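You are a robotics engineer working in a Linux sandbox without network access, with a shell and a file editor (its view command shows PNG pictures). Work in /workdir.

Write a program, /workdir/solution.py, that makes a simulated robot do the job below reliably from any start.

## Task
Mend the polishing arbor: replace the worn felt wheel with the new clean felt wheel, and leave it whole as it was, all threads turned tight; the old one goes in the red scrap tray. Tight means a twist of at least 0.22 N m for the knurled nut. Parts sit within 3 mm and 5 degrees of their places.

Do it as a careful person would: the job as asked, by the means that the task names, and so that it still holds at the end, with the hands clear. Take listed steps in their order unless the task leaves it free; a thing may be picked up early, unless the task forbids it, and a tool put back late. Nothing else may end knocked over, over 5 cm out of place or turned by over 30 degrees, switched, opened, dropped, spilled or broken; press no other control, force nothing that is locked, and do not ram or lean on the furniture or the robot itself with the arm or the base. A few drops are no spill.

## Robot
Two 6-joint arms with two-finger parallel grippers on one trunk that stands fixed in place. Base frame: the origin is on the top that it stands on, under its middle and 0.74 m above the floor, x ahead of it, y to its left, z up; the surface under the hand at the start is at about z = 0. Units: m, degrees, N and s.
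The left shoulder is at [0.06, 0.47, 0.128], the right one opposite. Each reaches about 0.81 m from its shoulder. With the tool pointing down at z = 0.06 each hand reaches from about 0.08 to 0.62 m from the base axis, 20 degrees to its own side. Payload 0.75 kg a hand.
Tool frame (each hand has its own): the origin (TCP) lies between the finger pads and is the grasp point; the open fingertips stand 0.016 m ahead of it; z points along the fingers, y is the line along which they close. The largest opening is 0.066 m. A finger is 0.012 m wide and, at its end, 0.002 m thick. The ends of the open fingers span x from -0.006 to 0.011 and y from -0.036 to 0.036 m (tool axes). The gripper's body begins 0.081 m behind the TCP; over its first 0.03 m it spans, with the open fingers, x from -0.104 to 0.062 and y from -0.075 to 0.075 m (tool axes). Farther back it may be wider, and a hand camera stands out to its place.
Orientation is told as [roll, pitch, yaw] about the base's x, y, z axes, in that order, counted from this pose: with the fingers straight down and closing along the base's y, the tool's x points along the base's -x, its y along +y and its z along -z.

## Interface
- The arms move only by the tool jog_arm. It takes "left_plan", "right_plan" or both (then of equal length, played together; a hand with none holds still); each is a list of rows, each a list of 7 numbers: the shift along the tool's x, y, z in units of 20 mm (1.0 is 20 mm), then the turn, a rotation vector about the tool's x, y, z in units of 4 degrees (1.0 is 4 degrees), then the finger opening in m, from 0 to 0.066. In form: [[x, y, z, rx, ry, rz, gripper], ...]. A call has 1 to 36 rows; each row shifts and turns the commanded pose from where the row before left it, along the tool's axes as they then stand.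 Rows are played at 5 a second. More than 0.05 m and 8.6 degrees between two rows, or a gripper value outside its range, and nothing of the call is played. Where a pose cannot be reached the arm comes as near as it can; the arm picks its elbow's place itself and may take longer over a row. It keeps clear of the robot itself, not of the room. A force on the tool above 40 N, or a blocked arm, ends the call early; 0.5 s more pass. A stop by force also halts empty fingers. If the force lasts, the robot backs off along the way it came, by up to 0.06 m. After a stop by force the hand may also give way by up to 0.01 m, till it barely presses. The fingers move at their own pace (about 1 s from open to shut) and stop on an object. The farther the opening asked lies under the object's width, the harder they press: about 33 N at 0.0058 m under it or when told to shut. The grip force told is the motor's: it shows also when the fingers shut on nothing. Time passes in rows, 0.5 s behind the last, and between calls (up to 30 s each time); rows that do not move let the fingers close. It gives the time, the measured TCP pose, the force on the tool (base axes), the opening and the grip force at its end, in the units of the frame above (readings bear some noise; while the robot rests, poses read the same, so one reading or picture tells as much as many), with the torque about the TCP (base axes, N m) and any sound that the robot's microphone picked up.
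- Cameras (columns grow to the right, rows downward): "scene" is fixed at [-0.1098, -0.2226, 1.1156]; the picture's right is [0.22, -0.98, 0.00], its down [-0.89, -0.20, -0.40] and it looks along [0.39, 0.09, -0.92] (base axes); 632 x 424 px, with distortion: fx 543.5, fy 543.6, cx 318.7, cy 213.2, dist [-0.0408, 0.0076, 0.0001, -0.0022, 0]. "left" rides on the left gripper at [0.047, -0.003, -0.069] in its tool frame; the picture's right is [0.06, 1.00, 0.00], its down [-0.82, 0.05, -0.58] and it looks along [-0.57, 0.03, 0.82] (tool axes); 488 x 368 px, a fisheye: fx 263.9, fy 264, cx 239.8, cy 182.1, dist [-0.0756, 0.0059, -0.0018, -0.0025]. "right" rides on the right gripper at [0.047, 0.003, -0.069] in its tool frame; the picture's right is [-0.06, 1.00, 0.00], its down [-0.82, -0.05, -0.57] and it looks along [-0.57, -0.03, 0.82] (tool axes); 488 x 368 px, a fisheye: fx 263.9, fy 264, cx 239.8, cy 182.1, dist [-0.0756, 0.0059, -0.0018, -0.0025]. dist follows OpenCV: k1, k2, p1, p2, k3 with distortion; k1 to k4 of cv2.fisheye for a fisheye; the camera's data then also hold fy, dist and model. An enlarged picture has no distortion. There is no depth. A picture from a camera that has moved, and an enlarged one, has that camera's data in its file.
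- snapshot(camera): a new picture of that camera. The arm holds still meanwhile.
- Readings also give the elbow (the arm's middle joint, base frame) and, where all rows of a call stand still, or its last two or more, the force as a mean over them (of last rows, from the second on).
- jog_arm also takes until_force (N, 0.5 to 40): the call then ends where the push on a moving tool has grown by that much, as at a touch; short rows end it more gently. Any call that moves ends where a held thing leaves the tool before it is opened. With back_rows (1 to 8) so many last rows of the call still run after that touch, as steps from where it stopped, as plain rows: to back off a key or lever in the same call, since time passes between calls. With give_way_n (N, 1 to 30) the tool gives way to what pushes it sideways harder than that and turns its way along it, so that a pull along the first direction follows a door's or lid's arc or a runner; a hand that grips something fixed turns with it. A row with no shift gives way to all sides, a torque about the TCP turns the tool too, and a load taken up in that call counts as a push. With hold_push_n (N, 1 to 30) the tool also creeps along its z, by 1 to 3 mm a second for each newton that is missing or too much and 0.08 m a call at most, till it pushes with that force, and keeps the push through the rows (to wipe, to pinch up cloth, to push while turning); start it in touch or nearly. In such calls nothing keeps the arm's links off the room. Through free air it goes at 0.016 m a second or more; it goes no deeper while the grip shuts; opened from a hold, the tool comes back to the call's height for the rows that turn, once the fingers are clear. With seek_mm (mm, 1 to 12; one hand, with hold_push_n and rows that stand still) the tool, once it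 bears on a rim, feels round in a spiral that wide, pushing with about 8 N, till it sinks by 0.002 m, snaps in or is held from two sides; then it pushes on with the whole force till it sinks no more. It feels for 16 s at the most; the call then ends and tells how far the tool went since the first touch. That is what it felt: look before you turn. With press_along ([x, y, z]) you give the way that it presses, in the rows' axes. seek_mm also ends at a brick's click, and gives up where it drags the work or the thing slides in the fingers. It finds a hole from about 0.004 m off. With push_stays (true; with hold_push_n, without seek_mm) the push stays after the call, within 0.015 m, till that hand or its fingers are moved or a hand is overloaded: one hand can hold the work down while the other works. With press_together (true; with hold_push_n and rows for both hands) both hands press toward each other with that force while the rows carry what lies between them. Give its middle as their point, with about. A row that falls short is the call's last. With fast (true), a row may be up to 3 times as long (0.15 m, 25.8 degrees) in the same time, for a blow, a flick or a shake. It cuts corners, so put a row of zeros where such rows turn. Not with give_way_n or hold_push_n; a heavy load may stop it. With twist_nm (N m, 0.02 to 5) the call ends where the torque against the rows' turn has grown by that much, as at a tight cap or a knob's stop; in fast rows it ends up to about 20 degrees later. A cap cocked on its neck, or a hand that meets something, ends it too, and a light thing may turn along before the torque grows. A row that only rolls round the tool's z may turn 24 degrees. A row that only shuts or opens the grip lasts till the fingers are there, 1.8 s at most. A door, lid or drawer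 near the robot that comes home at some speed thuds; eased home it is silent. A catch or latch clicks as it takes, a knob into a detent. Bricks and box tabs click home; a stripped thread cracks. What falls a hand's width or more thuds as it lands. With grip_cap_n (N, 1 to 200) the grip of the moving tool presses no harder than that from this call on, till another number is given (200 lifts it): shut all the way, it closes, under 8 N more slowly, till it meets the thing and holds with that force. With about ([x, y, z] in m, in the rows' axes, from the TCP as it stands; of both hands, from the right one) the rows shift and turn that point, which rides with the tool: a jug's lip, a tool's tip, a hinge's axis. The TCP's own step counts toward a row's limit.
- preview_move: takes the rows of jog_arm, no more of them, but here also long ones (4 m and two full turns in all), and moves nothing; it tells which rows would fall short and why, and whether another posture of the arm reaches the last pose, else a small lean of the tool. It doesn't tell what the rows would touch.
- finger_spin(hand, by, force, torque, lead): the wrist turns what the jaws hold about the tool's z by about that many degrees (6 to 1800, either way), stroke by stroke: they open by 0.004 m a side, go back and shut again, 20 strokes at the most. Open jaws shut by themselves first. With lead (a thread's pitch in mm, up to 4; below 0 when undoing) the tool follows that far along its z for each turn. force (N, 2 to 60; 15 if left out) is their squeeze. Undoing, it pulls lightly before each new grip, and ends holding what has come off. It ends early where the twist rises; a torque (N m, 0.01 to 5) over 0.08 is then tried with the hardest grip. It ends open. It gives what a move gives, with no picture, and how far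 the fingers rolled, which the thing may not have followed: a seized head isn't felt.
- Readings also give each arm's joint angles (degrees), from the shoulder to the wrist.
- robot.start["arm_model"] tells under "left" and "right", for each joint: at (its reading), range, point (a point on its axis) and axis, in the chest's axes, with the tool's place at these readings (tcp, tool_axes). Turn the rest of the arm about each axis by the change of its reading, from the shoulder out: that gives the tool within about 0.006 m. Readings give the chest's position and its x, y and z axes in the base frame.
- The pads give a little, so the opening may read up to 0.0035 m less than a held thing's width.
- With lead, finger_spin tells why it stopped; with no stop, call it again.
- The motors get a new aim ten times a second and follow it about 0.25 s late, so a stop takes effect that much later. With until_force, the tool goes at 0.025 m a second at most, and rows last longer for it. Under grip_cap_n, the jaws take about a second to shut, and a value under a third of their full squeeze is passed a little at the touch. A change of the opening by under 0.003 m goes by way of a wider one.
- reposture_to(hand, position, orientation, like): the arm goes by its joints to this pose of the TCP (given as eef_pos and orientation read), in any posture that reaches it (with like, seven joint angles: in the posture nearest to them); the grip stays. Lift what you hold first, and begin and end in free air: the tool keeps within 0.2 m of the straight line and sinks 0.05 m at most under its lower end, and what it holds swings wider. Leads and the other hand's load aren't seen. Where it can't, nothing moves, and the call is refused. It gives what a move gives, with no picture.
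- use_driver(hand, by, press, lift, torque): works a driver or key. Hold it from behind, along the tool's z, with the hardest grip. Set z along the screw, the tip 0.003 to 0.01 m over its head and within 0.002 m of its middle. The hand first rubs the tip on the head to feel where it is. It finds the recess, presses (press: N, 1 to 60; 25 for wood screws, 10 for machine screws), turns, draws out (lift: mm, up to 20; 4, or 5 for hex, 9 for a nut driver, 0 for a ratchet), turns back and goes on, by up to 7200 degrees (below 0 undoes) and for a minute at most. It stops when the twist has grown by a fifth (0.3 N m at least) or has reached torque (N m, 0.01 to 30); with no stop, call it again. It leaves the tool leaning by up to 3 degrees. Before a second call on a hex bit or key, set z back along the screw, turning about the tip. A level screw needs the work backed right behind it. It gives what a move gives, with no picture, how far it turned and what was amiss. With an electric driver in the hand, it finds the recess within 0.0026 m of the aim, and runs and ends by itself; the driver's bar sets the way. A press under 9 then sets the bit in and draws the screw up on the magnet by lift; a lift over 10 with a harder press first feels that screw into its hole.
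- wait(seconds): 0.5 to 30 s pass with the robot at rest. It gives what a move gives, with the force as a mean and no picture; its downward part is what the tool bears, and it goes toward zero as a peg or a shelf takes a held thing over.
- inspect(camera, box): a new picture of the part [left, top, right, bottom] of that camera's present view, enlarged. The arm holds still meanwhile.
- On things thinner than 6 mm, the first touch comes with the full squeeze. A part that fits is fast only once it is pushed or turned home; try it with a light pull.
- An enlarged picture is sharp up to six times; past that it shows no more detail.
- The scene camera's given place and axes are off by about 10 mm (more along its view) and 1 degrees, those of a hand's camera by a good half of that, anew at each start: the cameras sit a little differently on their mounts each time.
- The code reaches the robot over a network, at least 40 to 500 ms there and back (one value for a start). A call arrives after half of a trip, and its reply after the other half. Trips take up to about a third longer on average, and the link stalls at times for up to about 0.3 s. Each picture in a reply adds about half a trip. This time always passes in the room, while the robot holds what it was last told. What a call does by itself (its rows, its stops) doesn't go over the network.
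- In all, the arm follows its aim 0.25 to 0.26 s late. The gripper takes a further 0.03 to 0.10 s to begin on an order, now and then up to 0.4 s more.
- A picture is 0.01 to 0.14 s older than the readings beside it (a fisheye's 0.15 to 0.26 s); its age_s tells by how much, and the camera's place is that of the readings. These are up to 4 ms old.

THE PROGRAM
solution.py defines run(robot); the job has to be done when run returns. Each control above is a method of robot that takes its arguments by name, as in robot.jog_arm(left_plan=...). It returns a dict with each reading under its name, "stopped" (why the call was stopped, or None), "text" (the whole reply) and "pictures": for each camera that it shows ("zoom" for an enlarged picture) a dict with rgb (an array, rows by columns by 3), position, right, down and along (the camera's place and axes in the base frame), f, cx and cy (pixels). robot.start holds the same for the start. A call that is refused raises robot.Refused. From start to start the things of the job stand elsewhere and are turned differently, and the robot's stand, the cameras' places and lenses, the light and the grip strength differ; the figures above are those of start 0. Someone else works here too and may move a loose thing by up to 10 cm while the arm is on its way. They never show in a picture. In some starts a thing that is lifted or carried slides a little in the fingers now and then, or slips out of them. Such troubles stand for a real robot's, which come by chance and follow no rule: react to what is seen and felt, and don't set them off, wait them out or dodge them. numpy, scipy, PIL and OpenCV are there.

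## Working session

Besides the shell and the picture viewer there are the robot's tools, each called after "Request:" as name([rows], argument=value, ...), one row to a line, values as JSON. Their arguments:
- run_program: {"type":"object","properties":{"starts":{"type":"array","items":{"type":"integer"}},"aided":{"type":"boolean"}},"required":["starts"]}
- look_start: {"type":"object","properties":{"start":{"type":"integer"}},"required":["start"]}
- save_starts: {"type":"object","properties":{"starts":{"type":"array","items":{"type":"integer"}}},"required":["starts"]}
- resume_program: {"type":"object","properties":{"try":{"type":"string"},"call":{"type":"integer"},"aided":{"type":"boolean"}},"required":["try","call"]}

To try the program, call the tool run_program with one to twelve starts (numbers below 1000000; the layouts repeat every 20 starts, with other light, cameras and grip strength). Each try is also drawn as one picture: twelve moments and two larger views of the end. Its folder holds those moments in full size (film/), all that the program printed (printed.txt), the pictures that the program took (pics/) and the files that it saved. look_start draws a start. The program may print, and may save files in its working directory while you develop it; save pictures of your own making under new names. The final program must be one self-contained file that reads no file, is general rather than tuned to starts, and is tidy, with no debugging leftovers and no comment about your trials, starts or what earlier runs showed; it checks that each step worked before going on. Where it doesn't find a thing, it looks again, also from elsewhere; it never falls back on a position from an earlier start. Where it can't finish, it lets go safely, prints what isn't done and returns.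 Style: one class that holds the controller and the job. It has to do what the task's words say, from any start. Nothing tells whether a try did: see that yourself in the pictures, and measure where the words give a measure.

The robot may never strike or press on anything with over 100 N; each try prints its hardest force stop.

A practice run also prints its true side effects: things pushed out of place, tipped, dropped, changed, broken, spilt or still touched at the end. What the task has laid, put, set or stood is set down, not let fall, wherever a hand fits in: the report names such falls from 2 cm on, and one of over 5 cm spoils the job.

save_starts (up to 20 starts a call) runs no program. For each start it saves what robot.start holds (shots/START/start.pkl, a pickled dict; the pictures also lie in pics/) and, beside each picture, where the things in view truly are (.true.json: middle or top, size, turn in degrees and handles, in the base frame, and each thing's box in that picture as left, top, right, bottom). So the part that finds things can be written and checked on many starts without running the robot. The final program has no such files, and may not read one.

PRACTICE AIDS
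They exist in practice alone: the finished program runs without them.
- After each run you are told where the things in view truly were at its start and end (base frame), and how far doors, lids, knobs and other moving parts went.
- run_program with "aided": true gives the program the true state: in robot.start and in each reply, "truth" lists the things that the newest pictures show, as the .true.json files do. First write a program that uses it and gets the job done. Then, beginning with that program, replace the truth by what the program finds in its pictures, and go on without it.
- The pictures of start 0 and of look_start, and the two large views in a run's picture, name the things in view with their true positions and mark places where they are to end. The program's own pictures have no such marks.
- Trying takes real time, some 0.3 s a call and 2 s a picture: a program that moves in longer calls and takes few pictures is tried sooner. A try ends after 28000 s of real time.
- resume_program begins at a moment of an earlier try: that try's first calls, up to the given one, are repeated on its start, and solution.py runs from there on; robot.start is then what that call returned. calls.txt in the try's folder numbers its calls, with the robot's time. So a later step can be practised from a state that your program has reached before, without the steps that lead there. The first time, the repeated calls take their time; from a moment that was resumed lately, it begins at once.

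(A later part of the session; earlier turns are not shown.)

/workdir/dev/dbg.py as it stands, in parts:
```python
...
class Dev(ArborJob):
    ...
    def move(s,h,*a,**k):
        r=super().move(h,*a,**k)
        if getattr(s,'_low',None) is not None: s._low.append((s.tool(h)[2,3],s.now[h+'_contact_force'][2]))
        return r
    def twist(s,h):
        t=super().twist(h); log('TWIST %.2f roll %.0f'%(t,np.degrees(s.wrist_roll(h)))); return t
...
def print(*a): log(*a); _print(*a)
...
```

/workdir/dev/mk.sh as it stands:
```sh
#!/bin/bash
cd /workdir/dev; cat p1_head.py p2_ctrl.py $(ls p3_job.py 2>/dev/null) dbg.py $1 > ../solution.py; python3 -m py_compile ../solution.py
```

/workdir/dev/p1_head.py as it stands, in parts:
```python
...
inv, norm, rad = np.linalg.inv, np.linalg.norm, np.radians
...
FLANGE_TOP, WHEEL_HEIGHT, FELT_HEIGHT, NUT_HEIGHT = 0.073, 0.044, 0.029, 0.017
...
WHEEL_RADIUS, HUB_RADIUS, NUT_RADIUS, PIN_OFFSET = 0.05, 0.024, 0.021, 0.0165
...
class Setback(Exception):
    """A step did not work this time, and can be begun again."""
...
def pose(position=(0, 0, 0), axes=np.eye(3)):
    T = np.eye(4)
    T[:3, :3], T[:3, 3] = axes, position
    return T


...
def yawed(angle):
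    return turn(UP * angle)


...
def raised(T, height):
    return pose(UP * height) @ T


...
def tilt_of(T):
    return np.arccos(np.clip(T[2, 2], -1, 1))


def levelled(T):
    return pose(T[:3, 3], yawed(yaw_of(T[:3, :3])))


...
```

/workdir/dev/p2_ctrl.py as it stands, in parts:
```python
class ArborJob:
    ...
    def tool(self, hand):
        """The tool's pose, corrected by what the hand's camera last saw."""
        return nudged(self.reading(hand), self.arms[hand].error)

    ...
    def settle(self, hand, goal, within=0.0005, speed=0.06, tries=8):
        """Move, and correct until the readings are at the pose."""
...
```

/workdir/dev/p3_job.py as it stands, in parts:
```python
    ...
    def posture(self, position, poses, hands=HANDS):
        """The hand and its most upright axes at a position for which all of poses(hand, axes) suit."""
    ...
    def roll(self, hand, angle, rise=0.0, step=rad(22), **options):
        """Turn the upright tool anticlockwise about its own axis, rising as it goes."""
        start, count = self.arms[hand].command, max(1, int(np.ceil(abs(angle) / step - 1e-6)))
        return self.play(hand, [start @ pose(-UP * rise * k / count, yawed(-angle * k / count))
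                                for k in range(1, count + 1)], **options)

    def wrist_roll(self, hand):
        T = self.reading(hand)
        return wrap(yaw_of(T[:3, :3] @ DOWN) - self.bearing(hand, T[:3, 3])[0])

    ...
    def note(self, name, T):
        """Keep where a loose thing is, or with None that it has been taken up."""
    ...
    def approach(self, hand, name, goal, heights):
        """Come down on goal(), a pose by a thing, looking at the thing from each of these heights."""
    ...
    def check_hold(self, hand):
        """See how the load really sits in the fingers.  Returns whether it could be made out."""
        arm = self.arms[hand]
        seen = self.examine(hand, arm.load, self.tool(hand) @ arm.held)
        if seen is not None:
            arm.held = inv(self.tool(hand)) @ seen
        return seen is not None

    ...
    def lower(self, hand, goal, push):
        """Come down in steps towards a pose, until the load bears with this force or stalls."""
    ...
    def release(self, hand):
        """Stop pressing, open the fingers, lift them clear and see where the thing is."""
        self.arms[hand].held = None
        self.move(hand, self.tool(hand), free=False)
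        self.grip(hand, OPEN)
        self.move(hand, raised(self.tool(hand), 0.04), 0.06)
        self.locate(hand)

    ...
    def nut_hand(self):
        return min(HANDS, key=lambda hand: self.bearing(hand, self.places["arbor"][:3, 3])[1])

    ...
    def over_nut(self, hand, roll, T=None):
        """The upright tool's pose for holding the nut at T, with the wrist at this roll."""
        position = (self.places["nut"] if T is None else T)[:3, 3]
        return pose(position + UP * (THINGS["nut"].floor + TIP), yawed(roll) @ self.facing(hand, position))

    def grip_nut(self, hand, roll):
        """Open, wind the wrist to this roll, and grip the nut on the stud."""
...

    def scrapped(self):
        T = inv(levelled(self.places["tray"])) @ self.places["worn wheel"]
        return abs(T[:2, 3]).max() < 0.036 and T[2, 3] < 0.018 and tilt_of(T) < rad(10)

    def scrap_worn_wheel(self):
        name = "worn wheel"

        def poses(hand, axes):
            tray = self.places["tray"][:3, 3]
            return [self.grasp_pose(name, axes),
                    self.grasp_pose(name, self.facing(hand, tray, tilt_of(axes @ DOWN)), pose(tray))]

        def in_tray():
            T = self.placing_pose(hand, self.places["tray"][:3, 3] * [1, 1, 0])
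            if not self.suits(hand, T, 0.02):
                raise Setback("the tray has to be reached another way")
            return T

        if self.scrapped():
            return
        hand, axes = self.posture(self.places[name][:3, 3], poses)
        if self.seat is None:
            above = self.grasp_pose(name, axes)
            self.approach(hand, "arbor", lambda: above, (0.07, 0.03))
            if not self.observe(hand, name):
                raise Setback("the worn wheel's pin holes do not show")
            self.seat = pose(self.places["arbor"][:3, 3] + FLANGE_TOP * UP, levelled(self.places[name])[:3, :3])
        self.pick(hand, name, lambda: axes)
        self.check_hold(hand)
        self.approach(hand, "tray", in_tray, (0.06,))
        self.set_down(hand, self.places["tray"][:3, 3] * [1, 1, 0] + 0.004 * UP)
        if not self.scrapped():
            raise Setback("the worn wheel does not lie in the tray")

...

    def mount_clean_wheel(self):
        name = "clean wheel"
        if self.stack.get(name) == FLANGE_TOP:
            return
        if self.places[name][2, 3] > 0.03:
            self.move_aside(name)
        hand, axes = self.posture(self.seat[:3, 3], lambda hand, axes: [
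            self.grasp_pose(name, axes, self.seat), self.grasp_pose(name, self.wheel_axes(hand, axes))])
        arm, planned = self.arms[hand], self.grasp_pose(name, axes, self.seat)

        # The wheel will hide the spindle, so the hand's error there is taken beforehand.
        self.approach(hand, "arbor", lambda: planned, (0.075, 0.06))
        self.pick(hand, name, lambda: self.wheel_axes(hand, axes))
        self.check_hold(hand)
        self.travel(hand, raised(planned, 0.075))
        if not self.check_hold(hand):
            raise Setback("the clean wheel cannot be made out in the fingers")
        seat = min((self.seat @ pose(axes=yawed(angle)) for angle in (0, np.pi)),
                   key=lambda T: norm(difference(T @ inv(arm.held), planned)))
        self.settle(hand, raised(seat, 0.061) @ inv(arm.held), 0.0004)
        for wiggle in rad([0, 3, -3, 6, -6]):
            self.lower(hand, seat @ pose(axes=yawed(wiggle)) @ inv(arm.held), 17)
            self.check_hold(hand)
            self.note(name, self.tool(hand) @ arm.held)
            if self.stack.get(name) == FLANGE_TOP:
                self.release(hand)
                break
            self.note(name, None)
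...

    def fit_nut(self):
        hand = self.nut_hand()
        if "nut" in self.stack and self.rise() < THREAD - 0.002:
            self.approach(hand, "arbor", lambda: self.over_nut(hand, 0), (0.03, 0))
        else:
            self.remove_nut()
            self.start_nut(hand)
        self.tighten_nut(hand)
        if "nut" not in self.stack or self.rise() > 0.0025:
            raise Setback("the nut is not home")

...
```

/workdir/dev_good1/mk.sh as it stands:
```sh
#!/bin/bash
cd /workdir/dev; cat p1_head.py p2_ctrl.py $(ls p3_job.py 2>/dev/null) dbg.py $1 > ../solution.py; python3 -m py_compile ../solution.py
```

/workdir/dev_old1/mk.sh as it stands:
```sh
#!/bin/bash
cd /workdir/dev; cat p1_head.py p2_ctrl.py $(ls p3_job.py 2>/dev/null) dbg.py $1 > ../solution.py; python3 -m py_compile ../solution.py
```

```bash
cd /workdir; cat dev/p1_head.py; cat dev/e10.py; cat dev/dbg.py
```

```text
"""Replace the felt wheel of a polishing arbor.

The arms' readings are only a rough guide, so every fine move is steered by fitting the
parts' outlines to a hand camera's picture.  Lengths are in metres, angles in radians.
"""
from collections import namedtuple
from types import SimpleNamespace

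import cv2
import numpy as np
from scipy.spatial.transform import Rotation

inv, norm, rad = np.linalg.inv, np.linalg.norm, np.radians

# The robot
HANDS = ("left", "right")
OTHER = dict(zip(HANDS, HANDS[::-1]))
JOINTS = [0, 1, 3, 4, 5, 6]
DOWN = np.diag([-1.0, 1.0, -1.0])
UP = np.array([0.0, 0.0, 1.0])
OPEN = 0.066
TIP = 0.016
REACH = 0.555                         # from shoulder to wrist, short of a straight elbow
BODY = (-0.104, -0.075, -0.25), (0.075, 0.075, -0.06)  # the gripper's body, in the tool's frame
LEANS = rad(np.arange(0, 46, 2))
SWINGS = rad(sorted(range(-60, 61, 10), key=abs))
CLEAR = 0.19                          # the TCP's height on the way from place to place
LOOKOUTS = [("left", (0.2, 0.12, 0.28)), ("right", (0.2, -0.12, 0.28)),
            ("left", (0.2, 0.3, 0.28)), ("right", (0.2, -0.3, 0.28))]
# A finger's outline as the hand camera sees it; y counts from the finger's inner face.
FINGER = np.array([[13.9, 13.2, -10], [8.8, 1.5, 16], [8.8, -0.1, 16],
                   [-1.2, -0.1, 16], [-10.7, 2.5, -10]]) / 1000

# The parts
FLANGE_TOP, WHEEL_HEIGHT, FELT_HEIGHT, NUT_HEIGHT = 0.073, 0.044, 0.029, 0.017
NUT_SEAT = FLANGE_TOP + WHEEL_HEIGHT
STUD_TOP, THREAD = 0.128, 0.010
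WHEEL_RADIUS, HUB_RADIUS, NUT_RADIUS, PIN_OFFSET = 0.05, 0.024, 0.021, 0.0165
STROKE = rad(288)                     # one turn of the wrist
LEAD = 0.00175 * STROKE / (2 * np.pi)  # and how far it moves the nut
TIGHT = 0.34                          # N m, well over the 0.22 that is asked for
WOOD = np.array([140.0, 113.0, 81.0])  # the bench, by which pictures are colour-balanced


class Trouble(Exception):
    """A step did not work and cannot be put right."""


class Setback(Exception):
    """A step did not work this time, and can be begun again."""


# ---------------------------------------------------------------- poses

def pose(position=(0, 0, 0), axes=np.eye(3)):
    T = np.eye(4)
    T[:3, :3], T[:3, 3] = axes, position
    return T


def turn(vector):
    return Rotation.from_rotvec(vector).as_matrix()


def turn_vector(axes):
    return Rotation.from_matrix(axes).as_rotvec()


def yawed(angle):
    return turn(UP * angle)


def apply(T, points):
    return np.asarray(points) @ T[:3, :3].T + T[:3, 3]


def raised(T, height):
    return pose(UP * height) @ T


def difference(A, B):
    """The shift and turn, in base axes, that take pose B to pose A."""
    return np.r_[A[:3, 3] - B[:3, 3], turn_vector(A[:3, :3] @ B[:3, :3].T)]


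def nudged(T, change):
    return pose(T[:3, 3] + change[:3], turn(change[3:]) @ T[:3, :3])


def wrap(angle, period=2 * np.pi):
    return (angle + period / 2) % period - period / 2


def yaw_of(axes):
    """The share of a rotation that is about the vertical."""
    q = Rotation.from_matrix(axes).as_quat()
    return wrap(2 * np.arctan2(q[2], q[3]))


def tilt_of(T):
    return np.arccos(np.clip(T[2, 2], -1, 1))


def levelled(T):
    return pose(T[:3, 3], yawed(yaw_of(T[:3, :3])))


def tool_axes(yaw, lean=0.0):
    """Fingers down, then leant about their closing line so that the wrist falls back."""
    return yawed(yaw) @ turn([0, -lean, 0]) @ DOWN


# ---------------------------------------------------------------- shapes

# A convex outline.  tint: how the colour changes from outside to inside (None: anyhow).
# An outline with a colour is a solid body, and hides those listed after it.
# Only its points above a given height are fitted.
Outline = namedtuple("Outline", "name points tint colour weight above", defaults=(None, None, 1.0, -1.0))
DARKER, BRIGHTER, BLUER = (-0.6, -0.6, -0.6), (0, 0, 1), (-1, 0, 1)


def rings(*profile, centre=(0, 0), count=60):
    angle = np.linspace(0, 2 * np.pi, count, endpoint=False)
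    return np.vstack([np.c_[centre[0] + r * np.cos(angle), centre[1] + r * np.sin(angle),
                            np.full(count, z)] for r, z in profile])


def slab(x, y, corner, *heights):
    return np.array([[sx * a, sy * b, z] for z in heights for sx in (1, -1) for sy in (1, -1)
                     for a, b in ((x, y - corner), (x - corner, y))])


def placed(shape, T):
    return [part._replace(points=apply(T, part.points)) for part in shape]


def points_of(shape):
    return np.vstack([part.points for part in shape])


NUT = [Outline("hole", rings((0.00635, NUT_HEIGHT - 0.0005))),
       Outline("face", rings((0.0208, NUT_HEIGHT)), None, "grey"),
       Outline("knurl", rings((NUT_RADIUS, 0.004), (NUT_RADIUS, NUT_HEIGHT)), None, "any", 0.0)]
HUB_HOLES = [Outline("bore", rings((0.0083, WHEEL_HEIGHT)), DARKER)] + [
    Outline("pin hole", rings((0.0036, WHEEL_HEIGHT), centre=(x, 0), count=24), DARKER)
    for x in (PIN_OFFSET, -PIN_OFFSET)]
HUB = Outline("hub", rings((0.0239, FELT_HEIGHT), (0.0239, WHEEL_HEIGHT)), BLUER, "blue")
FELT = Outline("felt", rings((0.0466, 0), (WHEEL_RADIUS, 0.0034), (WHEEL_RADIUS, 0.0256),
                             (0.0466, FELT_HEIGHT)), None, "dark")
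WORN_WHEEL = [HUB, FELT]
CLEAN_WHEEL = [HUB, FELT._replace(tint=BRIGHTER, colour="pale")]
PLATE = [Outline("screw", rings((0.0057, 0.012), (0.0057, 0.016), centre=(x, y), count=24),
                 (0, -1, -1)) for x in (0.043, -0.043) for y in (0.058, -0.058)] + [
    Outline("plate", np.vstack([slab(0.0599, 0.0748, 0.012, 0, 0.011),
                                slab(0.0589, 0.0738, 0.012, 0.012)]), (-1, 1, 0), "teal", 1.0, 0.008)]
STUD = Outline("stud", rings((0.0057, NUT_SEAT), (0.0057, STUD_TOP - 0.0007), (0.005, STUD_TOP)),
               DARKER, "any")
SPINDLE = [STUD, Outline("shaft", rings((0.008, FLANGE_TOP), (0.008, 0.115)), None, "any", 0.0),
           Outline("flange", rings((0.0301, FLANGE_TOP)), None, "grey"),
           Outline("housing", rings((0.034, 0.012), (0.034, 0.042), (0.03, FLANGE_TOP)), None, "any", 0.0)]
TRAY = [Outline("tray", slab(0.085, 0.08, 0.005, 0.002, 0.03), (1, -1, -1), "red")]

# marker: the part whose colour gives the thing away; floor: the height that the fingertips
# come down to; width: the gap between the fingers that hold it; perches: heights at which
# it can rest on the spindle.
Thing = namedtuple("Thing", "shape marker floor width perches", defaults=(None, None, ()))
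WHEEL = "hub", FELT_HEIGHT + 0.003, 0.0465, (FLANGE_TOP, FLANGE_TOP + 0.02, NUT_SEAT)
THINGS = {"nut": Thing(NUT, "face", 0.004, 0.0405, (NUT_SEAT + THREAD, NUT_SEAT)),
          "worn wheel": Thing(WORN_WHEEL, *WHEEL),
          "clean wheel": Thing(CLEAN_WHEEL, *WHEEL),
          "tray": Thing(TRAY, "tray")}


# ---------------------------------------------------------------- pictures

def project(view, points):
    p = apply(inv(view.camera), points)
    return p[:, :2] / np.maximum(p[:, 2:], 0.005) * view.f + view.centre


def on_plane(view, pixel, height):
    ray = view.camera[:3, :3] @ np.r_[(np.asarray(pixel[:2]) - view.centre) / view.f, 1]
    return view.camera[:3, 3] + ray * (height - view.camera[2, 3]) / min(ray[2], -1e-3)


def cover(view, bodies, margin=0):
    """The mask of the pixels that these convex bodies cover."""
    mask = np.zeros(view.image.shape[:2], np.uint8)
    for points in bodies:
        hull = cv2.convexHull(np.clip(project(view, points), -9999, 9999).round().astype(np.int32))
        cv2.fillConvexPoly(mask, hull, 1)
        if margin:
            cv2.polylines(mask, [hull], True, 1, 2 * margin)
    return mask > 0


def colours(image):
    """Masks of the colours that tell the things apart."""
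    r, g, b = cv2.GaussianBlur(image, (0, 0), 0.7).transpose(2, 0, 1)
    total = r + g + b + 30
    red = (r - np.maximum(g, b)) / total > 0.25
    wood = ((r - b) / total > 0.1) & ((r - g) / total > 0.03) & (total > 130) & ~red
    plain = (abs(r - b) / total < 0.09) & (abs(r - g) / total < 0.04)
    return dict(red=red, wood=wood, blue=(b - np.maximum(r, g)) / total > 0.12,
                teal=((g - r) / total > 0.05) & ((b - g) / total < 0.06),
                pale=plain & (b > 85), dark=plain & (b <= 85), grey=plain, any=total > 0)


def prepare(view):
    """Add a picture's colour masks to it, sharp and softened."""
    view.colours = colours(view.image)
    view.patches = {name: cv2.GaussianBlur(mask * np.float32(60), (0, 0), 2)
                    for name, mask in view.colours.items()}
    view.patches["pale"] = view.patches["dark"] = view.patches["grey"]  # shadows are no edges
    return view


def blobs(mask, least=12):
    """The column, row and area of a mask's patches, the largest first."""
    _, _, stats, middles = cv2.connectedComponentsWithStats(mask.astype(np.uint8))
    area = stats[1:, cv2.CC_STAT_AREA]
    return [np.r_[middles[i + 1], area[i]] for i in np.argsort(-area)[:12] if area[i] >= least]


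def bareness(view, spot):
    """The share of the bench around a spot that shows bare wood."""
    pixels = project(view, rings((0.02, 0), (0.04, 0), (0.06, 0), centre=spot, count=24))
    column, row = pixels[((pixels >= 0) & (pixels < view.image.shape[1::-1])).all(axis=1)].astype(int).T
    seen = ~view.hidden[row, column]
    return view.colours["wood"][row, column][seen].sum() / max(seen.sum(), 12)


def trace(view, part, T):
    """Evenly spread points on a part's outline, with its outward normals in the picture."""
    pixels = project(view, apply(T, part.points))
    if part.name == "finger":
        a, b = np.arange(len(pixels) - 1), np.arange(1, len(pixels))
    else:
        a = cv2.convexHull(pixels.astype(np.float32), returnPoints=False)[:, 0]
        b = np.roll(a, -1)
    along = pixels[b] - pixels[a]
    length = norm(along, axis=1) + 1e-9
    ends = np.r_[0, np.cumsum(length)]
    count = int(np.clip(ends[-1] / 4, 16, 240))
    s = (np.arange(count) + 0.5) * ends[-1] / count
    k = np.searchsorted(ends, s) - 1
    share = ((s - ends[k]) / length[k])[:, None]
    return (part.points[a[k]] * (1 - share) + part.points[b[k]] * share,
            along[k, ::-1] * [1, -1] / length[k, None], ends[-1])


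def find_edges(image, pixels, normals, tint, reach):
    """How far along each normal the best edge lies, and how strong it is."""
    s = np.arange(-reach - 1, reach + 1.01, 0.5)
    grid = (pixels[:, None] + normals[:, None] * s[None, :, None]).astype(np.float32)
    values = np.atleast_3d(cv2.remap(image, grid[..., 0], grid[..., 1], cv2.INTER_LINEAR,
                                     borderMode=cv2.BORDER_REPLICATE))
    step = values[:, :-2] - values[:, 2:]
    step = norm(step, axis=2) if tint is None else step @ np.array(tint, float)
    s = s[1:-1]
    k = np.argmax((step * np.exp(-0.5 * (s / reach) ** 2))[:, 1:-1], axis=1) + 1
    before, peak, after = (step[np.arange(len(k)), k + i] for i in (-1, 0, 1))
    fine = np.clip((before - after) / np.minimum(before - 2 * peak + after, -1e-6), -2, 2) / 4
    return s[k] + fine, np.where((peak >= before) & (peak >= after), peak, 0)


def match(view, shape, T, reach):
    """Pair a shape's visible outline points with edges: of colour patches if the reach is long."""
    hidden, size = view.hidden.copy(), np.array(view.image.shape[1::-1])
    rough = reach > 6 and any(part.colour for part in shape)
    found = []
    for part in shape:
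        if part.colour not in (None, "any") if rough else part.weight:
            points, normals, length = trace(view, part, T)
            pixels = project(view, apply(T, points))
            column, row = np.clip(pixels, 0, size - 1).astype(int).T
            seen = ((pixels > 3) & (pixels < size - 4)).all(axis=1) & ~hidden[row, column]
            seen &= points[:, 2] > part.above
            image, tint = (view.patches[part.colour], [1]) if rough else (view.image, part.tint)
            offset, strength = find_edges(image, pixels, normals, tint, min(reach, max(2, length / 8)))
            found.append([x[seen] for x in (
                points, normals, pixels + normals * offset[:, None],
                (part.weight or 0.3) * (strength > 3), np.full(len(seen), part.name))])
        if part.colour:
            hidden |= cover(view, [apply(T, part.points)], 2)
    return [np.concatenate(x) for x in zip(*found)]


def regions(view, shape, T):
    """The pixels in which each solid part of a shape shows."""
    hidden, masks = view.hidden.copy(), {}
    for part in shape:
        if part.colour:
            masks[part.name] = cover(view, [apply(T, part.points)]) & ~hidden
            hidden |= masks[part.name]
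    return masks


def fit(view, shape, guess, reach=24, slack=(0.02, 0.1, 0.1)):
    """Fit a shape's outlines to a picture, starting from a guess at its pose.

    slack is how far the guess may be off in place, tilt and yaw.  The result holds the pose,
    score (the share of the visible outline that lies on edges) and fill (the least share of
    any part that has the right colour).
    """
    middle = pose(UP * points_of(shape)[:, 2].max())
    prior = 1 / np.array([slack[0]] * 3 + [slack[1]] * 2 + [slack[2]]) ** 2
    T = guess
    for reach in [r for r in (reach, reach, 0.7 * reach, 0.5 * reach) if r > 6] + [6, 5, 4, 3, 2.5]:
        points, normals, edges, weights, names = match(view, shape, T, reach)
        scale = reach / (3 if reach > 6 else 5)
        for _ in range(4):
            world = apply(T, points)
            p = apply(inv(view.camera), world)
            miss = ((project(view, world) - edges) * normals).sum(axis=1)
            slope = np.c_[normals, -(normals * p[:, :2]).sum(axis=1) / p[:, 2]]
            slope = slope * view.f / p[:, 2:] @ view.camera[:3, :3].T
            J = np.c_[slope, np.cross(world - (T @ middle)[:3, 3], slope)]
            w = weights / (scale ** 2 + miss ** 2)
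            change = np.linalg.solve(
                J.T @ (J * w[:, None]) + np.diag(prior),
                J.T @ (w * miss) + prior * difference(T @ middle, guess @ middle))
            T = nudged(T @ middle, -change) @ inv(middle)
    good = (abs(miss) < np.maximum(1, 0.0002 * view.f / p[:, 2])) & (weights > 0)
    masks = regions(view, shape, T)
    return SimpleNamespace(
        pose=T, score=good.sum() / max(len(good), 30),
        hits={part.name: int(good[names == part.name].sum()) for part in shape},
        fills={part.name: view.colours[part.colour][masks[part.name]].mean()
               for part in shape if part.colour and masks[part.name].sum() > 12},
        fill=min((view.colours[part.colour][masks[part.name]].mean()
                  for part in shape if part.colour and masks[part.name].sum() > 12), default=0))


def convincing(view, result):
    return result.score > (0.35 if view.name == "scene" else 0.5) and result.fill > 0.35


def turned_to_holes(view, T):
    """A wheel's pose, turned about its axis so that the pin holes lie on the darkest spots."""
    def brightness(T):
        pixels = project(view, apply(T, points_of(HUB_HOLES[1:]) * 0.7 + 0.3 * np.repeat(
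            [part.points.mean(axis=0) for part in HUB_HOLES[1:]], 24, axis=0)))
        return cv2.remap(view.image[..., 2], *pixels.T[:, None].astype(np.float32), cv2.INTER_LINEAR).mean()
    return min((T @ pose(axes=yawed(angle)) for angle in rad(np.arange(-90, 90, 2))), key=brightness)


def candidates(view, shape, guess, marker):
    """The guess, slid over the bench so that the marker part covers each patch of its colour."""
    part = next(part for part in shape if part.name == marker)
    top = part.points[part.points[:, 2] == part.points[:, 2].max()].mean(axis=0)
    height = apply(guess, top)[2]
    for blob in blobs(view.colours[part.colour] & ~view.hidden):
        T = pose(on_plane(view, blob, height) - apply(guess, top)) @ guess
        rows, columns = np.nonzero(regions(view, shape, T)[marker])
        if 0.35 < blob[2] / (len(rows) + 1) < 2.5:
            yield pose(on_plane(view, blob, height)
                       - on_plane(view, (columns.mean(), rows.mean()), height)) @ T


def run(robot):
    Dev(robot).run()

import pickle, os, sys, types
_m=types.ModuleType('arb'); sys.modules['arb']=_m
for _c in (Thing,Outline): _c.__module__='arb'; setattr(_m,_c.__name__,_c)
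np.set_printoptions(precision=4,suppress=True,linewidth=170)
_LOG=[]
def log(*a):
    with open('log.txt','a') as f: _print(*a,file=f)
def say(*a): log(*a); print(*a)
_fit=fit; _N=[0]; _LAST={}
def draw(view,shape,T,col=(0,255,0)):
    if not hasattr(view,'dbg'): view.dbg=np.ascontiguousarray(np.clip(view.image,0,255).astype(np.uint8)[...,::-1])
    for part in shape:
        if part.weight:
            for u in project(view,apply(T,trace(view,part,T)[0]))[::2]:
                if 0<=u[0]<view.dbg.shape[1]-1 and 0<=u[1]<view.dbg.shape[0]-1: view.dbg[int(u[1]+.5),int(u[0]+.5)]=col
    cv2.imwrite(f'v{view.n:03d}_{view.name}.png',view.dbg)
def fit(view,shape,guess,*a,**k):
    r=_fit(view,shape,guess,*a,**k)
    with open('fits.pkl','ab') as f: pickle.dump((view.n,[p._replace(points=p.points.astype(np.float32)) for p in shape],guess,a,k,r.pose,r.score),f)
    draw(view,shape,r.pose,(0,255,0) if r.score>.6 else (0,0,255))
    log(f'   fit v{view.n}',f'{r.score:.2f}',' '.join(f'{k}:{v}'+(f'/{r.fills[k]:.2f}' if k in r.fills else '') for k,v in r.hits.items()),'moved',fmt(difference(r.pose,guess)))
    return r
def fmt(d): return 'mm %5.1f %5.1f %5.1f deg %5.1f %5.1f %5.1f'%(*(d[:3]*1e3),*np.degrees(d[3:]))
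class Spy:
    def __init__(s,r): s._r=r; s.start=r.start; s.Refused=r.Refused; s.n=0; s.job=None
    def __getattr__(s,k):
        f=getattr(s._r,k)
        def g(**a):
            r=f(**a); s.n+=1
            if k!='inspect':
                h=a.get('hand') or ('left' if 'left_plan' in a else 'right')
                o={x:y for x,y in a.items() if 'plan' not in x and x!='hand'}
                extra=[l for l in r['text'].split('\n') if not l.startswith(('time','left_','right_','chest','left joints','right joints','truth'))and not(l.startswith('stops so far'))]
                if h+'_eef_pos' in r and (s.job is None or extra or o or len(a.get(h+'_plan',[]))!=1): log(f"#{s.n} {r['time']:.0f}s {k[:6]} {h[0]} {len(a.get(h+'_plan',[]))}",o or '',np.array(r[h+'_eef_pos'])*1e3,r[h+'_orientation'],'F',r[h+'_contact_force'],'M',r[h+'_wrist_torque'][2],'g',r[h+'_finger_gap'],r[h+'_grip_force'],' | '.join(extra))
            return r
        return g
class Dev(ArborJob):
    def __init__(s,robot,state=None):
        spy=Spy(robot)
        if state:
            d=pickle.load(open(state,'rb')); spy.n=d.pop('_n'); s.__dict__.update(d); s.robot=spy
            if 'left_eef_pos' in robot.start:
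                old=s.now;s.now=robot.start
                for h in HANDS:
                    if norm(np.array(old[h+'_eef_pos'])-s.now[h+'_eef_pos'])>0.001 or abs(old[h+'_orientation'][2]-s.now[h+'_orientation'][2])>1: s.resync(h)
        else: super().__init__(spy)
        spy.job=s
    def resync(self, hand):
        J = self.forward(hand, self.joints(hand))[1]
        self.arms[hand].command = nudged(self.reading(hand), J @ self.arms[hand].sag)
    def note(s,name,T):
        super().note(name,T)
        if T is not None: log('NOTE',name,(T[:3,3]*1e3).round(1),'tilt %.1f yaw %.1f'%(np.degrees(tilt_of(T)),np.degrees(yaw_of(T[:3,:3]))),'stack' if name in s.stack else '')
    def recover(s):
        log('RECOVER'); s.save('recover%d'%s.robot.n); super().recover()
    def attempt(s,step,*a):
        log('STEP',step.__name__); super().attempt(step,*a); a or s.save(step.__name__)
    def save(s,tag):
        d={k:v for k,v in s.__dict__.items() if k!='robot'}; d['now']={k:v for k,v in s.now.items() if k!='pictures'}; d['_n']=s.robot.n
        pickle.dump(d,open(f'state_{tag}.pkl','wb')); log('== saved',tag,'at call',s.robot.n)
    def look(s,name,*a,**k):
        v=super().look(name,*a,**k); v.n=s.robot.n
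        d=dict(v.__dict__); d['image']=v.image.astype(np.float16); d.pop('colours');d.pop('patches')
        if name in HANDS: d['tool']=s.tool(name); d['gap']=s.gap(name)
        pickle.dump(d,open(f'v{v.n:03d}.pkl','wb')); draw(v,[],None)
        return v
    def check_hold(s,h):
        old=s.arms[h].held; r=super().check_hold(h); log('HOLD',r,s.arms[h].load,fmt(difference(s.arms[h].held,old)),'pos',(s.arms[h].held[:3,3]*1e3).round(1)); return r
    def lower(s,h,goal,*a,**k):
        s._low=[]; 
        try: r=super().lower(h,goal,*a,**k)
        finally: log('LOWER',s.arms[h].load,' '.join('%.1f/%.0f'%((z-goal[2,3])*1e3,f) for z,f in s._low[-24:])); s._low=None
        return r
    def move(s,h,*a,**k):
        r=super().move(h,*a,**k)
        if getattr(s,'_low',None) is not None: s._low.append((s.tool(h)[2,3],s.now[h+'_contact_force'][2]))
        return r
    def twist(s,h):
        t=super().twist(h); log('TWIST %.2f roll %.0f'%(t,np.degrees(s.wrist_roll(h)))); return t
    def lifts_off(s,h):
        z=s.tool(h)[2,3]; s._low=[]; r=super().lifts_off(h); log('PULL',r,' '.join('%.1f/%.0f'%((a-z)*1e3,f) for a,f in s._low)); s._low=None; return r

def loadview(f):
    v=SimpleNamespace(**pickle.load(open(f,'rb'))); v.image=v.image.astype(np.float32); return prepare(v)

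_print=print
def print(*a): log(*a); _print(*a)
def say(*a): print(*a)
```

```bash
cd /workdir; ls runs | tail -5; ls runs/021; for d in runs/021/*/; do echo "== $d"; grep -h -E "LOWER clean|Setback|HOLD.*clean" $d/log.txt 2>/dev/null | cut -c1-260; done
```

```text
021_start5
021_start6
021_start7
021_start8
021_start9
== runs/021/*/ls: cannot access 'runs/021': No such file or directory
```

```bash
cd /workdir; ls runs/021_start5 | head -30; for d in runs/021_*/; do echo "== $d"; grep -h -E "LOWER clean|Setback|HOLD.*clean" $(find $d -name log.txt) 2>/dev/null | cut -c1-240; done
```

```text
calls.txt
film
film.png
fits.pkl
log.txt
pics
printed.txt
solution.py
state_fit_nut.pkl
state_mount_clean_wheel.pkl
state_recover210.pkl
state_recover394.pkl
state_remove_nut.pkl
state_scrap_worn_wheel.pkl
state_survey.pkl
v003.pkl
v003_left.png
v004.pkl
v004_right.png
v005.pkl
v005_scene.png
v006.pkl
v006_scene.png
v007.pkl
v007_scene.png
v008.pkl
v008_scene.png
v009.pkl
v009_scene.png
v010.pkl
== runs/021_start0/
HOLD True clean wheel mm   0.1  -0.3  -0.3 deg  -0.1  -0.1   0.1 pos [ 1.4  0.  48. ]
HOLD True clean wheel mm   0.0  -0.0   0.0 deg   0.1  -0.0  -0.2 pos [ 1.5  0.  48.1]
LOWER clean wheel 60.1/2 56.7/1 55.6/2 50.8/3 48.9/2 46.4/3 43.7/3 43.1/10 41.7/10 34.4/2 31.9/4 30.3/8 29.0/12 28.2/14 27.2/16 26.5/15 25.0/19
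HOLD True clean wheel mm   2.6   0.0  -0.2 deg  -0.1   4.0  -0.4 pos [ 4.1  0.  47.9]
LOWER clean wheel 22.8/-0 21.7/-1 20.8/4 17.3/4 14.0/5 11.0/6 10.2/13 10.2/16
HOLD True clean wheel mm   0.4   0.0  -0.1 deg  -0.0   0.6  -0.0 pos [ 4.5  0.1 47.8]
LOWER clean wheel 10.0/5 9.6/3 6.8/3 4.9/7 1.5/7 0.5/15 0.2/18
HOLD True clean wheel mm   0.4   0.3  -0.2 deg  -0.3   0.5   0.1 pos [ 4.9  0.3 47.7]
Setback: the nut does not sit square in the fingers.
== runs/021_start1/
Setback: the worn wheel slipped out of the fingers.
Setback: the clean wheel slipped out of the fingers.
Setback: the clean wheel slipped out of the fingers.
HOLD True clean wheel mm   0.5  -0.1   0.2 deg  -0.0   0.2  -0.2 pos [ 1.5  0.2 47.9]
HOLD True clean wheel mm  -0.2  -0.0   5.3 deg   0.1  -0.3   1.2 pos [ 1.3  0.1 53.2]
LOWER clean wheel 61.5/-0 59.9/3 57.3/2 51.0/1 48.9/3 47.7/2 44.5/3 42.6/5 40.4/3 35.0/1 32.4/3 29.6/3 27.2/5 25.5/9 24.1/13 22.5/15 21.1/16 19.7/17 19.0/18
HOLD True clean wheel mm   2.1   0.1  -0.1 deg  -0.1   2.9  -0.3 pos [ 3.4  0.2 53.2]
LOWER clean wheel 14.9/-1 15.0/2 14.0/2
HOLD True clean wheel mm  -0.0  -0.0   0.0 deg   0.0   0.0  -0.2 pos [ 3.4  0.2 53.2]
LOWER clean wheel 12.9/3 12.5/3 9.5/12 9.4/13 9.3/17
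HOLD True clean wheel mm   0.3   0.0  -0.0 deg  -0.0   0.4   0.2 pos [ 3.7  0.2 53.2]
LOWER clean wheel 8.3/3 8.2/8 8.0/14
HOLD True clean wheel mm   0.5  -0.0  -0.1 deg   0.1   0.5   0.3 pos [ 4.2  0.2 53.1]
LOWER clean wheel 7.7/1 7.8/4 7.7/11
HOLD True clean wheel mm   0.5   0.1  -0.1 deg  -0.2   0.4  -0.7 pos [ 4.7  0.3 53. ]
Setback: the clean wheel does not go down on the flange.
Setback: the clean wheel slipped out of the fingers.
HOLD True clean wheel mm  -0.0   0.7   0.2 deg  -0.1   0.1  -0.1 pos [ 1.1  0.1 49.3]
HOLD True clean wheel mm  -0.0   0.0   0.0 deg  -0.0  -0.1  -0.0 pos [ 1.1  0.1 49.3]
LOWER clean wheel 61.9/1 59.7/2 55.8/2 52.4/2 50.5/3 45.5/2 39.7/2 38.6/2 36.3/2 33.9/2 30.6/3 27.8/2 25.0/3 22.2/3 19.4/3 16.0/4 14.6/4 11.0/3 8.3/4 4.6/4 1.6/3 0.1/10 -0.0/15 -0.1/18
HOLD True clean wheel mm   0.4   0.1  -0.1 deg  -0.1   0.6  -0.5 pos [ 1.5  0.2 49.2]
== runs/021_start10/
HOLD True clean wheel mm   0.3   0.4  -0.1 deg  -0.3   0.0  -0.3 pos [11.1 -0.  47.9]
HOLD True clean wheel mm   0.1  -0.0  -0.0 deg   0.1   0.1   0.2 pos [11.2 -0.1 47.9]
LOWER clean wheel 58.7/2 55.1/3 51.4/3 49.3/2 47.9/-1 45.7/3 41.8/7 41.3/10 41.2/12
HOLD True clean wheel mm   1.6   0.1  -0.6 deg  -0.1   2.4   0.2 pos [12.8  0.  47.3]
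LOWER clean wheel 39.6/0 39.6/2 36.7/3 33.6/3 30.1/2 27.6/4 24.6/3 21.3/4 18.3/4 15.5/4 12.1/2 9.8/4 6.9/2 2.6/3 0.3/2 -0.1/11 -0.1/15
HOLD True clean wheel mm   0.3   0.0  -0.2 deg  -0.5   0.6  -1.6 pos [13.1  0.1 47.1]
== runs/021_start11/
HOLD True clean wheel mm   0.4  -0.4   0.0 deg   0.1   0.1   0.1 pos [ 1.6 -0.  47.9]
HOLD True clean wheel mm   0.0  -0.0  -0.0 deg   0.0  -0.1  -0.1 pos [ 1.6 -0.  47.9]
LOWER clean wheel 59.5/-0 57.3/2 53.1/2 50.9/3 48.3/4 45.3/2 42.5/3 41.1/6 36.9/3 34.0/3 30.3/3 27.6/3 24.7/2 21.1/2 18.8/3 15.8/3 13.5/3 10.8/2 8.3/3 4.5/4 1.3/3 -0.3/11 -0.4/16 -0.4/18
HOLD True clean wheel mm   0.4   0.1  -0.1 deg  -0.1   0.7  -0.3 pos [ 2.   0.  47.8]
== runs/021_start12/
HOLD True clean wheel mm  -0.0  -0.4   0.5 deg   0.0   0.0  -0.2 pos [ 8.   0.2 49.5]
HOLD True clean wheel mm   0.0  -0.0   0.0 deg   0.1  -0.0  -0.1 pos [ 8.   0.2 49.5]
LOWER clean wheel 59.9/3 52.6/2 51.7/2 48.8/2 45.5/3 45.1/2 41.0/8 36.7/2 34.1/3 29.5/3 29.0/-2 25.9/2 23.0/3 19.2/3 16.0/-1 13.1/1 9.0/2 8.3/1 4.0/2 1.6/0 -0.2/8 -0.2/12 -0.4/14
HOLD True clean wheel mm   0.6   0.0  -0.2 deg  -0.2   1.0  -0.8 pos [ 8.7  0.2 49.3]
== runs/021_start3/
HOLD True clean wheel mm  -0.4  -0.6  -0.2 deg   0.0  -0.1   0.4 pos [ 5.3 -0.  48. ]
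HOLD True clean wheel mm   0.0  -0.1  -0.0 deg   0.2   0.0  -0.4 pos [ 5.4 -0.1 48. ]
LOWER clean wheel 59.3/2 55.6/3 53.9/-1 51.1/2 44.1/2 41.5/-2 41.5/-1 38.6/3 33.2/1 32.1/3 30.0/3 27.2/3 23.1/2 19.4/1 17.8/3 15.4/2 12.8/3 9.3/3 5.7/2 3.2/3 2.0/8 1.9/13 1.9/15
HOLD True clean wheel mm   0.3   0.0  -0.1 deg  -0.1   0.5  -0.1 pos [ 5.7 -0.1 48. ]
== runs/021_start4/
HOLD True clean wheel mm   0.5   0.5  -0.1 deg  -0.0   0.1  -0.1 pos [ 6.1 -0.1 48.9]
HOLD True clean wheel mm  -0.0   0.0  -0.0 deg   0.0  -0.0   0.1 pos [ 6.1 -0.1 48.9]
LOWER clean wheel 58.4/2 56.2/2 52.8/2 49.3/2 46.3/3 43.6/-1 41.2/2 40.9/8 35.5/3 33.6/2 29.3/2 27.7/3 25.2/3 22.1/3 19.2/4 16.5/4 13.7/3 10.1/4 7.9/4 4.9/4 1.4/4 -0.4/9 -0.5/14 -0.8/15
HOLD True clean wheel mm   0.4   0.1  -0.1 deg  -0.2   0.7  -0.7 pos [ 6.5 -0.1 48.8]
== runs/021_start5/
HOLD True clean wheel mm  -0.0   0.9  -0.0 deg   0.0  -0.0   0.2 pos [ 6.5 -0.  48.9]
HOLD True clean wheel mm   0.9   0.1   4.5 deg   0.3  -0.3   2.4 pos [ 7.4  0.1 53.4]
LOWER clean wheel 60.5/-2 57.6/2 57.1/0 56.6/2
HOLD True clean wheel mm   0.0   0.0  -0.0 deg  -0.1   0.1  -0.6 pos [ 7.4  0.1 53.4]
LOWER clean wheel 54.9/-0 53.9/2 49.9/3 47.7/3 45.5/2 42.1/8 41.0/8 32.7/3 31.3/1 30.4/4 29.5/7 27.6/15 27.1/16 26.8/18
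HOLD True clean wheel mm   3.2   0.1  -0.7 deg  -0.0   4.5   0.3 pos [10.6  0.2 52.6]
LOWER clean wheel 23.1/2 20.3/2 18.4/3 16.8/3 13.0/8 13.0/6 13.0/13
HOLD True clean wheel mm   1.2   0.0  -0.4 deg   0.1   1.7   0.4 pos [11.8  0.2 52.3]
LOWER clean wheel 11.2/3 10.8/8 10.8/14
HOLD True clean wheel mm   0.1   0.0   0.0 deg  -0.1   0.1  -0.4 pos [11.9  0.2 52.3]
LOWER clean wheel 10.0/8 10.1/10 10.1/16
HOLD True clean wheel mm   0.2   0.2  -0.2 deg  -0.4   0.1  -0.7 pos [12.1  0.4 52.1]
Setback: the clean wheel does not go down on the flange.
HOLD True clean wheel mm   1.1  -0.2   4.3 deg   0.8  -0.2   1.9 pos [13.2  0.2 56.4]
LOWER clean wheel 12.4/4 9.1/3 6.0/3 2.8/2 1.1/8 0.9/17
HOLD True clean wheel mm   0.3  -0.2   0.2 deg  -0.1   0.1   0.2 pos [ 7.8  0.1 48.6]
HOLD True clean wheel mm   0.2  -0.0   2.2 deg   0.3  -0.1   1.7 pos [ 8.   0.1 50.7]
LOWER clean wheel 59.1/2 56.9/2 51.8/-0 50.3/3 48.7/2 46.9/3 42.0/9 38.5/3 33.4/3 29.5/2 28.4/2 26.5/4 23.9/3 21.3/4 17.7/4 16.0/7 13.8/6 13.5/10 12.7/12
HOLD True clean wheel mm   1.2   0.0  -0.2 deg  -0.2   1.7  -0.4 pos [ 9.2  0.2 50.5]
LOWER clean wheel 8.9/-2 8.9/2 8.7/7
HOLD True clean wheel mm   0.1   0.0  -0.0 deg  -0.0   0.1  -0.1 pos [ 9.3  0.2 50.5]
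LOWER clean wheel 7.5/10 4.2/6 1.9/6 0.2/8 -0.6/13 -0.6/15
HOLD True clean wheel mm   0.3   0.0  -0.1 deg  -0.1   0.4  -0.5 pos [ 9.6  0.2 50.4]
== runs/021_start6/
HOLD True clean wheel mm   0.0   0.1  -0.7 deg   0.0   0.0  -0.1 pos [ 9.5  0.1 47.2]
HOLD True clean wheel mm   0.1   0.0  -0.0 deg  -0.0   0.1   0.2 pos [ 9.6  0.1 47.2]
LOWER clean wheel 55.5/1 52.5/2 50.6/2 46.8/1 45.1/2 41.7/8 41.6/7 36.9/2 33.7/2 31.6/3 28.8/2 24.3/0 22.3/2 19.9/2 17.1/3 14.2/5 12.6/11 9.6/6 7.2/6 4.9/6 2.0/6 -0.1/10 -0.3/13 -0.4/17
HOLD True clean wheel mm   0.4   0.0  -0.2 deg  -0.1   0.6  -0.8 pos [10.   0.1 47.1]
Setback: the nut has to be taken another way.
== runs/021_start7/
HOLD True clean wheel mm  -0.3   0.3  -1.1 deg  -0.2  -0.2   0.4 pos [ 0.9 -0.1 47.7]
HOLD True clean wheel mm   0.0   0.0  -0.0 deg   0.1  -0.1  -0.2 pos [ 0.9 -0.  47.7]
LOWER clean wheel 58.7/2 55.9/2 51.9/2 50.0/2 46.4/2 42.4/1 42.0/8 42.0/10
HOLD True clean wheel mm   0.2   0.0  -0.0 deg  -0.0   0.4  -0.4 pos [ 1.1 -0.  47.6]
LOWER clean wheel 39.5/2 38.3/3 33.5/4 29.1/-1 28.0/1 24.5/1 22.2/3 18.4/2 15.6/3 13.5/6 9.6/4 7.4/3 5.0/4 4.4/8 0.8/9 0.7/14 0.5/17
HOLD True clean wheel mm   0.3   0.0  -0.1 deg   0.1   0.5  -0.7 pos [ 1.4 -0.  47.6]
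== runs/021_start8/
HOLD True clean wheel mm   0.1  -0.1  -0.4 deg   0.2  -0.1   0.4 pos [ 7.  -0.1 48.6]
HOLD True clean wheel mm   0.0  -0.1   0.0 deg   0.1   0.1  -0.4 pos [ 7.  -0.2 48.6]
LOWER clean wheel 60.8/1 59.7/2 55.6/3 51.9/1 48.1/1 45.5/2 44.3/1 42.4/9 38.3/3 35.3/3 32.2/3 29.1/2 26.2/3 23.8/3 21.8/3 18.3/4 17.3/5 14.9/9 14.0/12 11.2/9 5.8/7 1.8/6 1.6/15 1.4/15
HOLD True clean wheel mm   0.8   0.1  -0.3 deg  -0.2   1.2  -1.0 pos [ 7.8 -0.1 48.3]
== runs/021_start9/
Setback: the nut slipped out of the fingers.
Setback: the clean wheel slipped out of the fingers.
Setback: the clean wheel slipped out of the fingers.
HOLD True clean wheel mm  -0.0  -0.5  -0.2 deg   0.1   0.0   0.2 pos [ 6.6  0.2 48.7]
HOLD True clean wheel mm   0.6   0.0   4.5 deg  -0.1  -0.1   0.2 pos [ 7.2  0.2 53.2]
LOWER clean wheel 59.0/2 51.7/1 51.9/1 49.6/2 43.8/-2 43.2/1 40.7/1 35.9/2 33.4/1 31.4/3 26.6/0 26.2/3 23.4/4 20.7/4 17.2/4 13.8/3 11.0/3 8.3/3 5.1/3 2.0/2 -0.0/9 -0.0/13 -0.0/15
HOLD True clean wheel mm   0.4  -0.0  -0.1 deg   0.1   0.6  -0.6 pos [ 7.6  0.1 53.1]
```

```bash
cd /workdir/dev; python3 - <<'E'
s=open('p3_job.py').read()
old=s[s.index("        self.settle(hand, raised(seat, 0.061) @ inv(arm.held), 0.0004)"):s.index("    def fit_nut(self):")]
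new='''        self.slide_on(hand, seat)
        self.note(name, self.tool(hand) @ arm.held)
        self.release(hand)
        if self.stack.get(name) != FLANGE_TOP:
            raise Setback("the clean wheel does not lie on the flange")

'''
s=s.replace(old,new)
s=s.replace('''    def mount_clean_wheel(self):
        name = "clean wheel"
        if self.stack.get(name) == FLANGE_TOP:
            return
''','''    def slide_on(self, hand, seat):
        """Lower the wheel down the spindle; ease it where it binds, and turn it to find the pins."""
        arm, goal, height = self.arms[hand], seat, 0.061
        wiggles = list(rad([2.5, -2.5, 5, -5, 7.5, -7.5]))
        self.settle(hand, raised(goal, height) @ inv(arm.held), 0.0004)
        for _ in range(14):
            self.lower(hand, goal @ inv(arm.held), 13)
            self.check_hold(hand)
            before, height = height, (self.tool(hand) @ arm.held - seat)[2, 3]
            if height < 0.003:
                return
            if height < PIN_HEIGHT + 0.003 and before - height < 0.002:
                if not wiggles:
                    break
                goal = seat @ pose(axes=yawed(wiggles.pop(0)))
            self.move(hand, raised(goal, height + 0.003) @ inv(arm.held), free=False)
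        raise Setback("the clean wheel does not go down on the flange")

    def mount_clean_wheel(self):
        name = "clean wheel"
''')
s=s.replace('''        if self.scrapped():
            return
        hand, axes = self.posture(self.places[name][:3, 3], poses)''','''        hand, axes = self.posture(self.places[name][:3, 3], poses)''')
old=s[s.index("    def scrapped(self):"):s.index("    def scrap_worn_wheel(self):")]
s=s.replace(old,'')
s=s.replace('''        if not self.scrapped():
            raise Setback("the worn wheel does not lie in the tray")''','''        T = inv(levelled(self.places["tray"])) @ self.places[name]
        if abs(T[:2, 3]).max() > 0.036 or T[2, 3] > 0.018 or tilt_of(T) > rad(10):
            raise Setback("the worn wheel does not lie in the tray")''')
open('p3_job.py','w').write(s)
s=open('p1_head.py').read()
s=s.replace("WHEEL_RADIUS, HUB_RADIUS, NUT_RADIUS, PIN_OFFSET = 0.05, 0.024, 0.021, 0.0165","WHEEL_RADIUS, NUT_RADIUS = 0.05, 0.021\nPIN_OFFSET, PIN_HEIGHT = 0.0165, 0.010")
open('p1_head.py','w').write(s)
E
grep -n HUB_RADIUS p*.py; ./mk.sh e10.py; tail -40 ../runs/021_start7/log.txt | cut -c1-200
```

```text
   fit v278 0.78 hole:60 face:194/0.99 knurl:0/1.00 moved mm  -0.1   0.3  -0.1 deg  -0.0   0.1   0.1
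   fit v278 0.77 hole:53 face:197/0.99 knurl:0/1.00 moved mm  -0.1   0.3  -0.1 deg  -0.1   0.1  -0.8
NOTE nut [257.8  70.5 118.8] tilt 0.2 yaw -1.7 stack
#282 419s jog_ar l 3  [257.8  70.1 137.4] [-1.7, -2.1, 77.6] F [3.9, -5.8, 0.1] M 0.0 g 0.0408 32.6 
#283 427s jog_ar l 36 {'twist_nm': 0.15} [257.9  68.9 136.2] [-2.3, 1.2, 149.5] F [1.8, -6.7, -0.9] M 0.05 g 0.0398 30.8 
NOTE nut [257.8  70.5 117.4] tilt 0.2 yaw -1.7 stack
TWIST 0.04 roll -147
#284 429s jog_ar l 3  [258.1  69.4 136.3] [-2.4, 1.2, 149.3] F [3.6, -7.2, -0.6] M -0.01 g 0.0548 0.0 
#285 432s jog_ar l 14  [258.3  71.  136.9] [-1.8, -2.1, 80.0] F [1.9, -4.7, -0.3] M 0.05 g 0.0548 0.0 
   fit v286 0.75 hole:44 face:201/0.99 knurl:0/1.00 moved mm   0.2  -0.2   0.1 deg  -0.0  -0.0  -0.1
   fit v286 0.77 hole:53 face:198/0.99 knurl:0/1.00 moved mm   0.2  -0.2   0.1 deg  -0.0  -0.0   0.2
NOTE nut [258.   70.3 117.4] tilt 0.2 yaw -1.5 stack
#290 437s jog_ar l 3  [257.7  69.  137.4] [-1.7, -2.0, 77.1] F [-3.7, 10.0, 0.2] M -0.01 g 0.0416 33.1 
#291 440s jog_ar l 36 {'twist_nm': 0.15} [257.6  69.  137.2] [0.4, -2.6, 29.3] F [-1.7, 4.1, 0.2] M -0.29 g 0.0416 32.4 stopped in row 7 (left hand): the torque grew by the amount asked; the commanded
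NOTE nut [258.   70.3 117.4] tilt 0.2 yaw -1.5 stack
   fit v292 0.40 hole:15 face:93/0.99 knurl:0/1.00 moved mm  -0.5  -1.1   1.3 deg  -1.3   0.9   1.2
   fit v292 0.80 hole:61 face:157/1.00 knurl:0/1.00 moved mm   0.2   0.0  -0.2 deg   0.1  -0.1   1.0
NOTE nut [258.2  70.3 117.3] tilt 0.1 yaw -0.4 stack
TWIST -0.11 roll 93
TWIST 0.13 roll 93
TWIST 0.27 roll 92
TWIST 0.31 roll 91
TWIST 0.37 roll 90
TWIST 0.40 roll 88
TWIST 0.38 roll 87
TWIST 0.43 roll 85
#302 450s jog_ar l 3  [257.1  66.9 134.8] [-0.5, -2.1, 23.3] F [0.7, -1.5, 2.9] M -0.01 g 0.0664 0.1 
#303 451s jog_ar l 5  [256.1  66.3 164.7] [-0.5, -1.7, 24.9] F [0.3, -1.2, -4.8] M 0.01 g 0.0664 0.1 
   fit v304 0.28 hole:11 face:81/0.99 knurl:0/1.00 moved mm  -2.9   1.1   5.2 deg   4.0   4.2  -4.2
   fit v304 0.73 hole:61 face:175/1.00 knurl:0/1.00 moved mm   0.1   0.3  -0.7 deg   0.1   0.2  -0.6
NOTE nut [258.4  70.6 116.6] tilt 0.1 yaw -1.0 stack
== saved fit_nut at call 304
Done: the clean wheel is on, its nut is tight, and the worn wheel is in the tray.
STEP recover
RECOVER
== saved recover304 at call 304
STEP <lambda>
#305 453s jog_ar l 2  [256.7  65.3 186.3] [-0.7, -1.7, 25.8] F [-0.2, 0.4, -3.9] M 0.0 g 0.0664 0.0 
#306 457s jog_ar l 17  [248.5 421.8 239.9] [0.9, -2.8, -15.3] F [5.1, -1.4, 3.5] M 0.01 g 0.0664 0.0 
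STEP <lambda>
```

```bash
cd /workdir/dev; cat e9.py | head -20; cat > e11.py <<'E'
def run(robot):
    s=Dev(robot,'/workdir/runs/021_start7/state_fit_nut.pkl')
    hand=s.nut_hand()
    s.approach(hand,"arbor",lambda: s.over_nut(hand,0),(0.03,0))
    s.grip_nut(hand,0)
    out=[]
    for i in range(30):
        s.roll(hand,rad(1.5))
        out.append('%.0f:%.2f'%(np.degrees(s.wrist_roll(hand)),-s.twist(hand)))
    print(' '.join(out))
    s.release(hand)
E
./mk.sh e11.py; grep -n -E "^30[0-6]" ../runs/021_start7/calls.txt | cut -c1-120
```

```text
def run(robot):
    j=Dev(robot)
    for step in (j.survey,j.remove_nut,j.scrap_worn_wheel,j.mount_clean_wheel,j.fit_nut):
        try: step(); j.save(step.__name__)
        except (Trouble,Setback,robot.Refused) as e:
            say('FAILED',step.__name__,repr(e),'call',j.robot.n); j.save('fail')
            for c in ('scene',)+HANDS: j.look(c)
            return
    for h in HANDS: j.park(h)
    say('DONE')
300:300 447.3 s jog_arm
301:301 448.2 s jog_arm
302:302 449.6 s jog_arm
303:303 451.3 s jog_arm
304:304 451.4 s inspect
305:305 452.8 s jog_arm
306:306 457.0 s jog_arm
```

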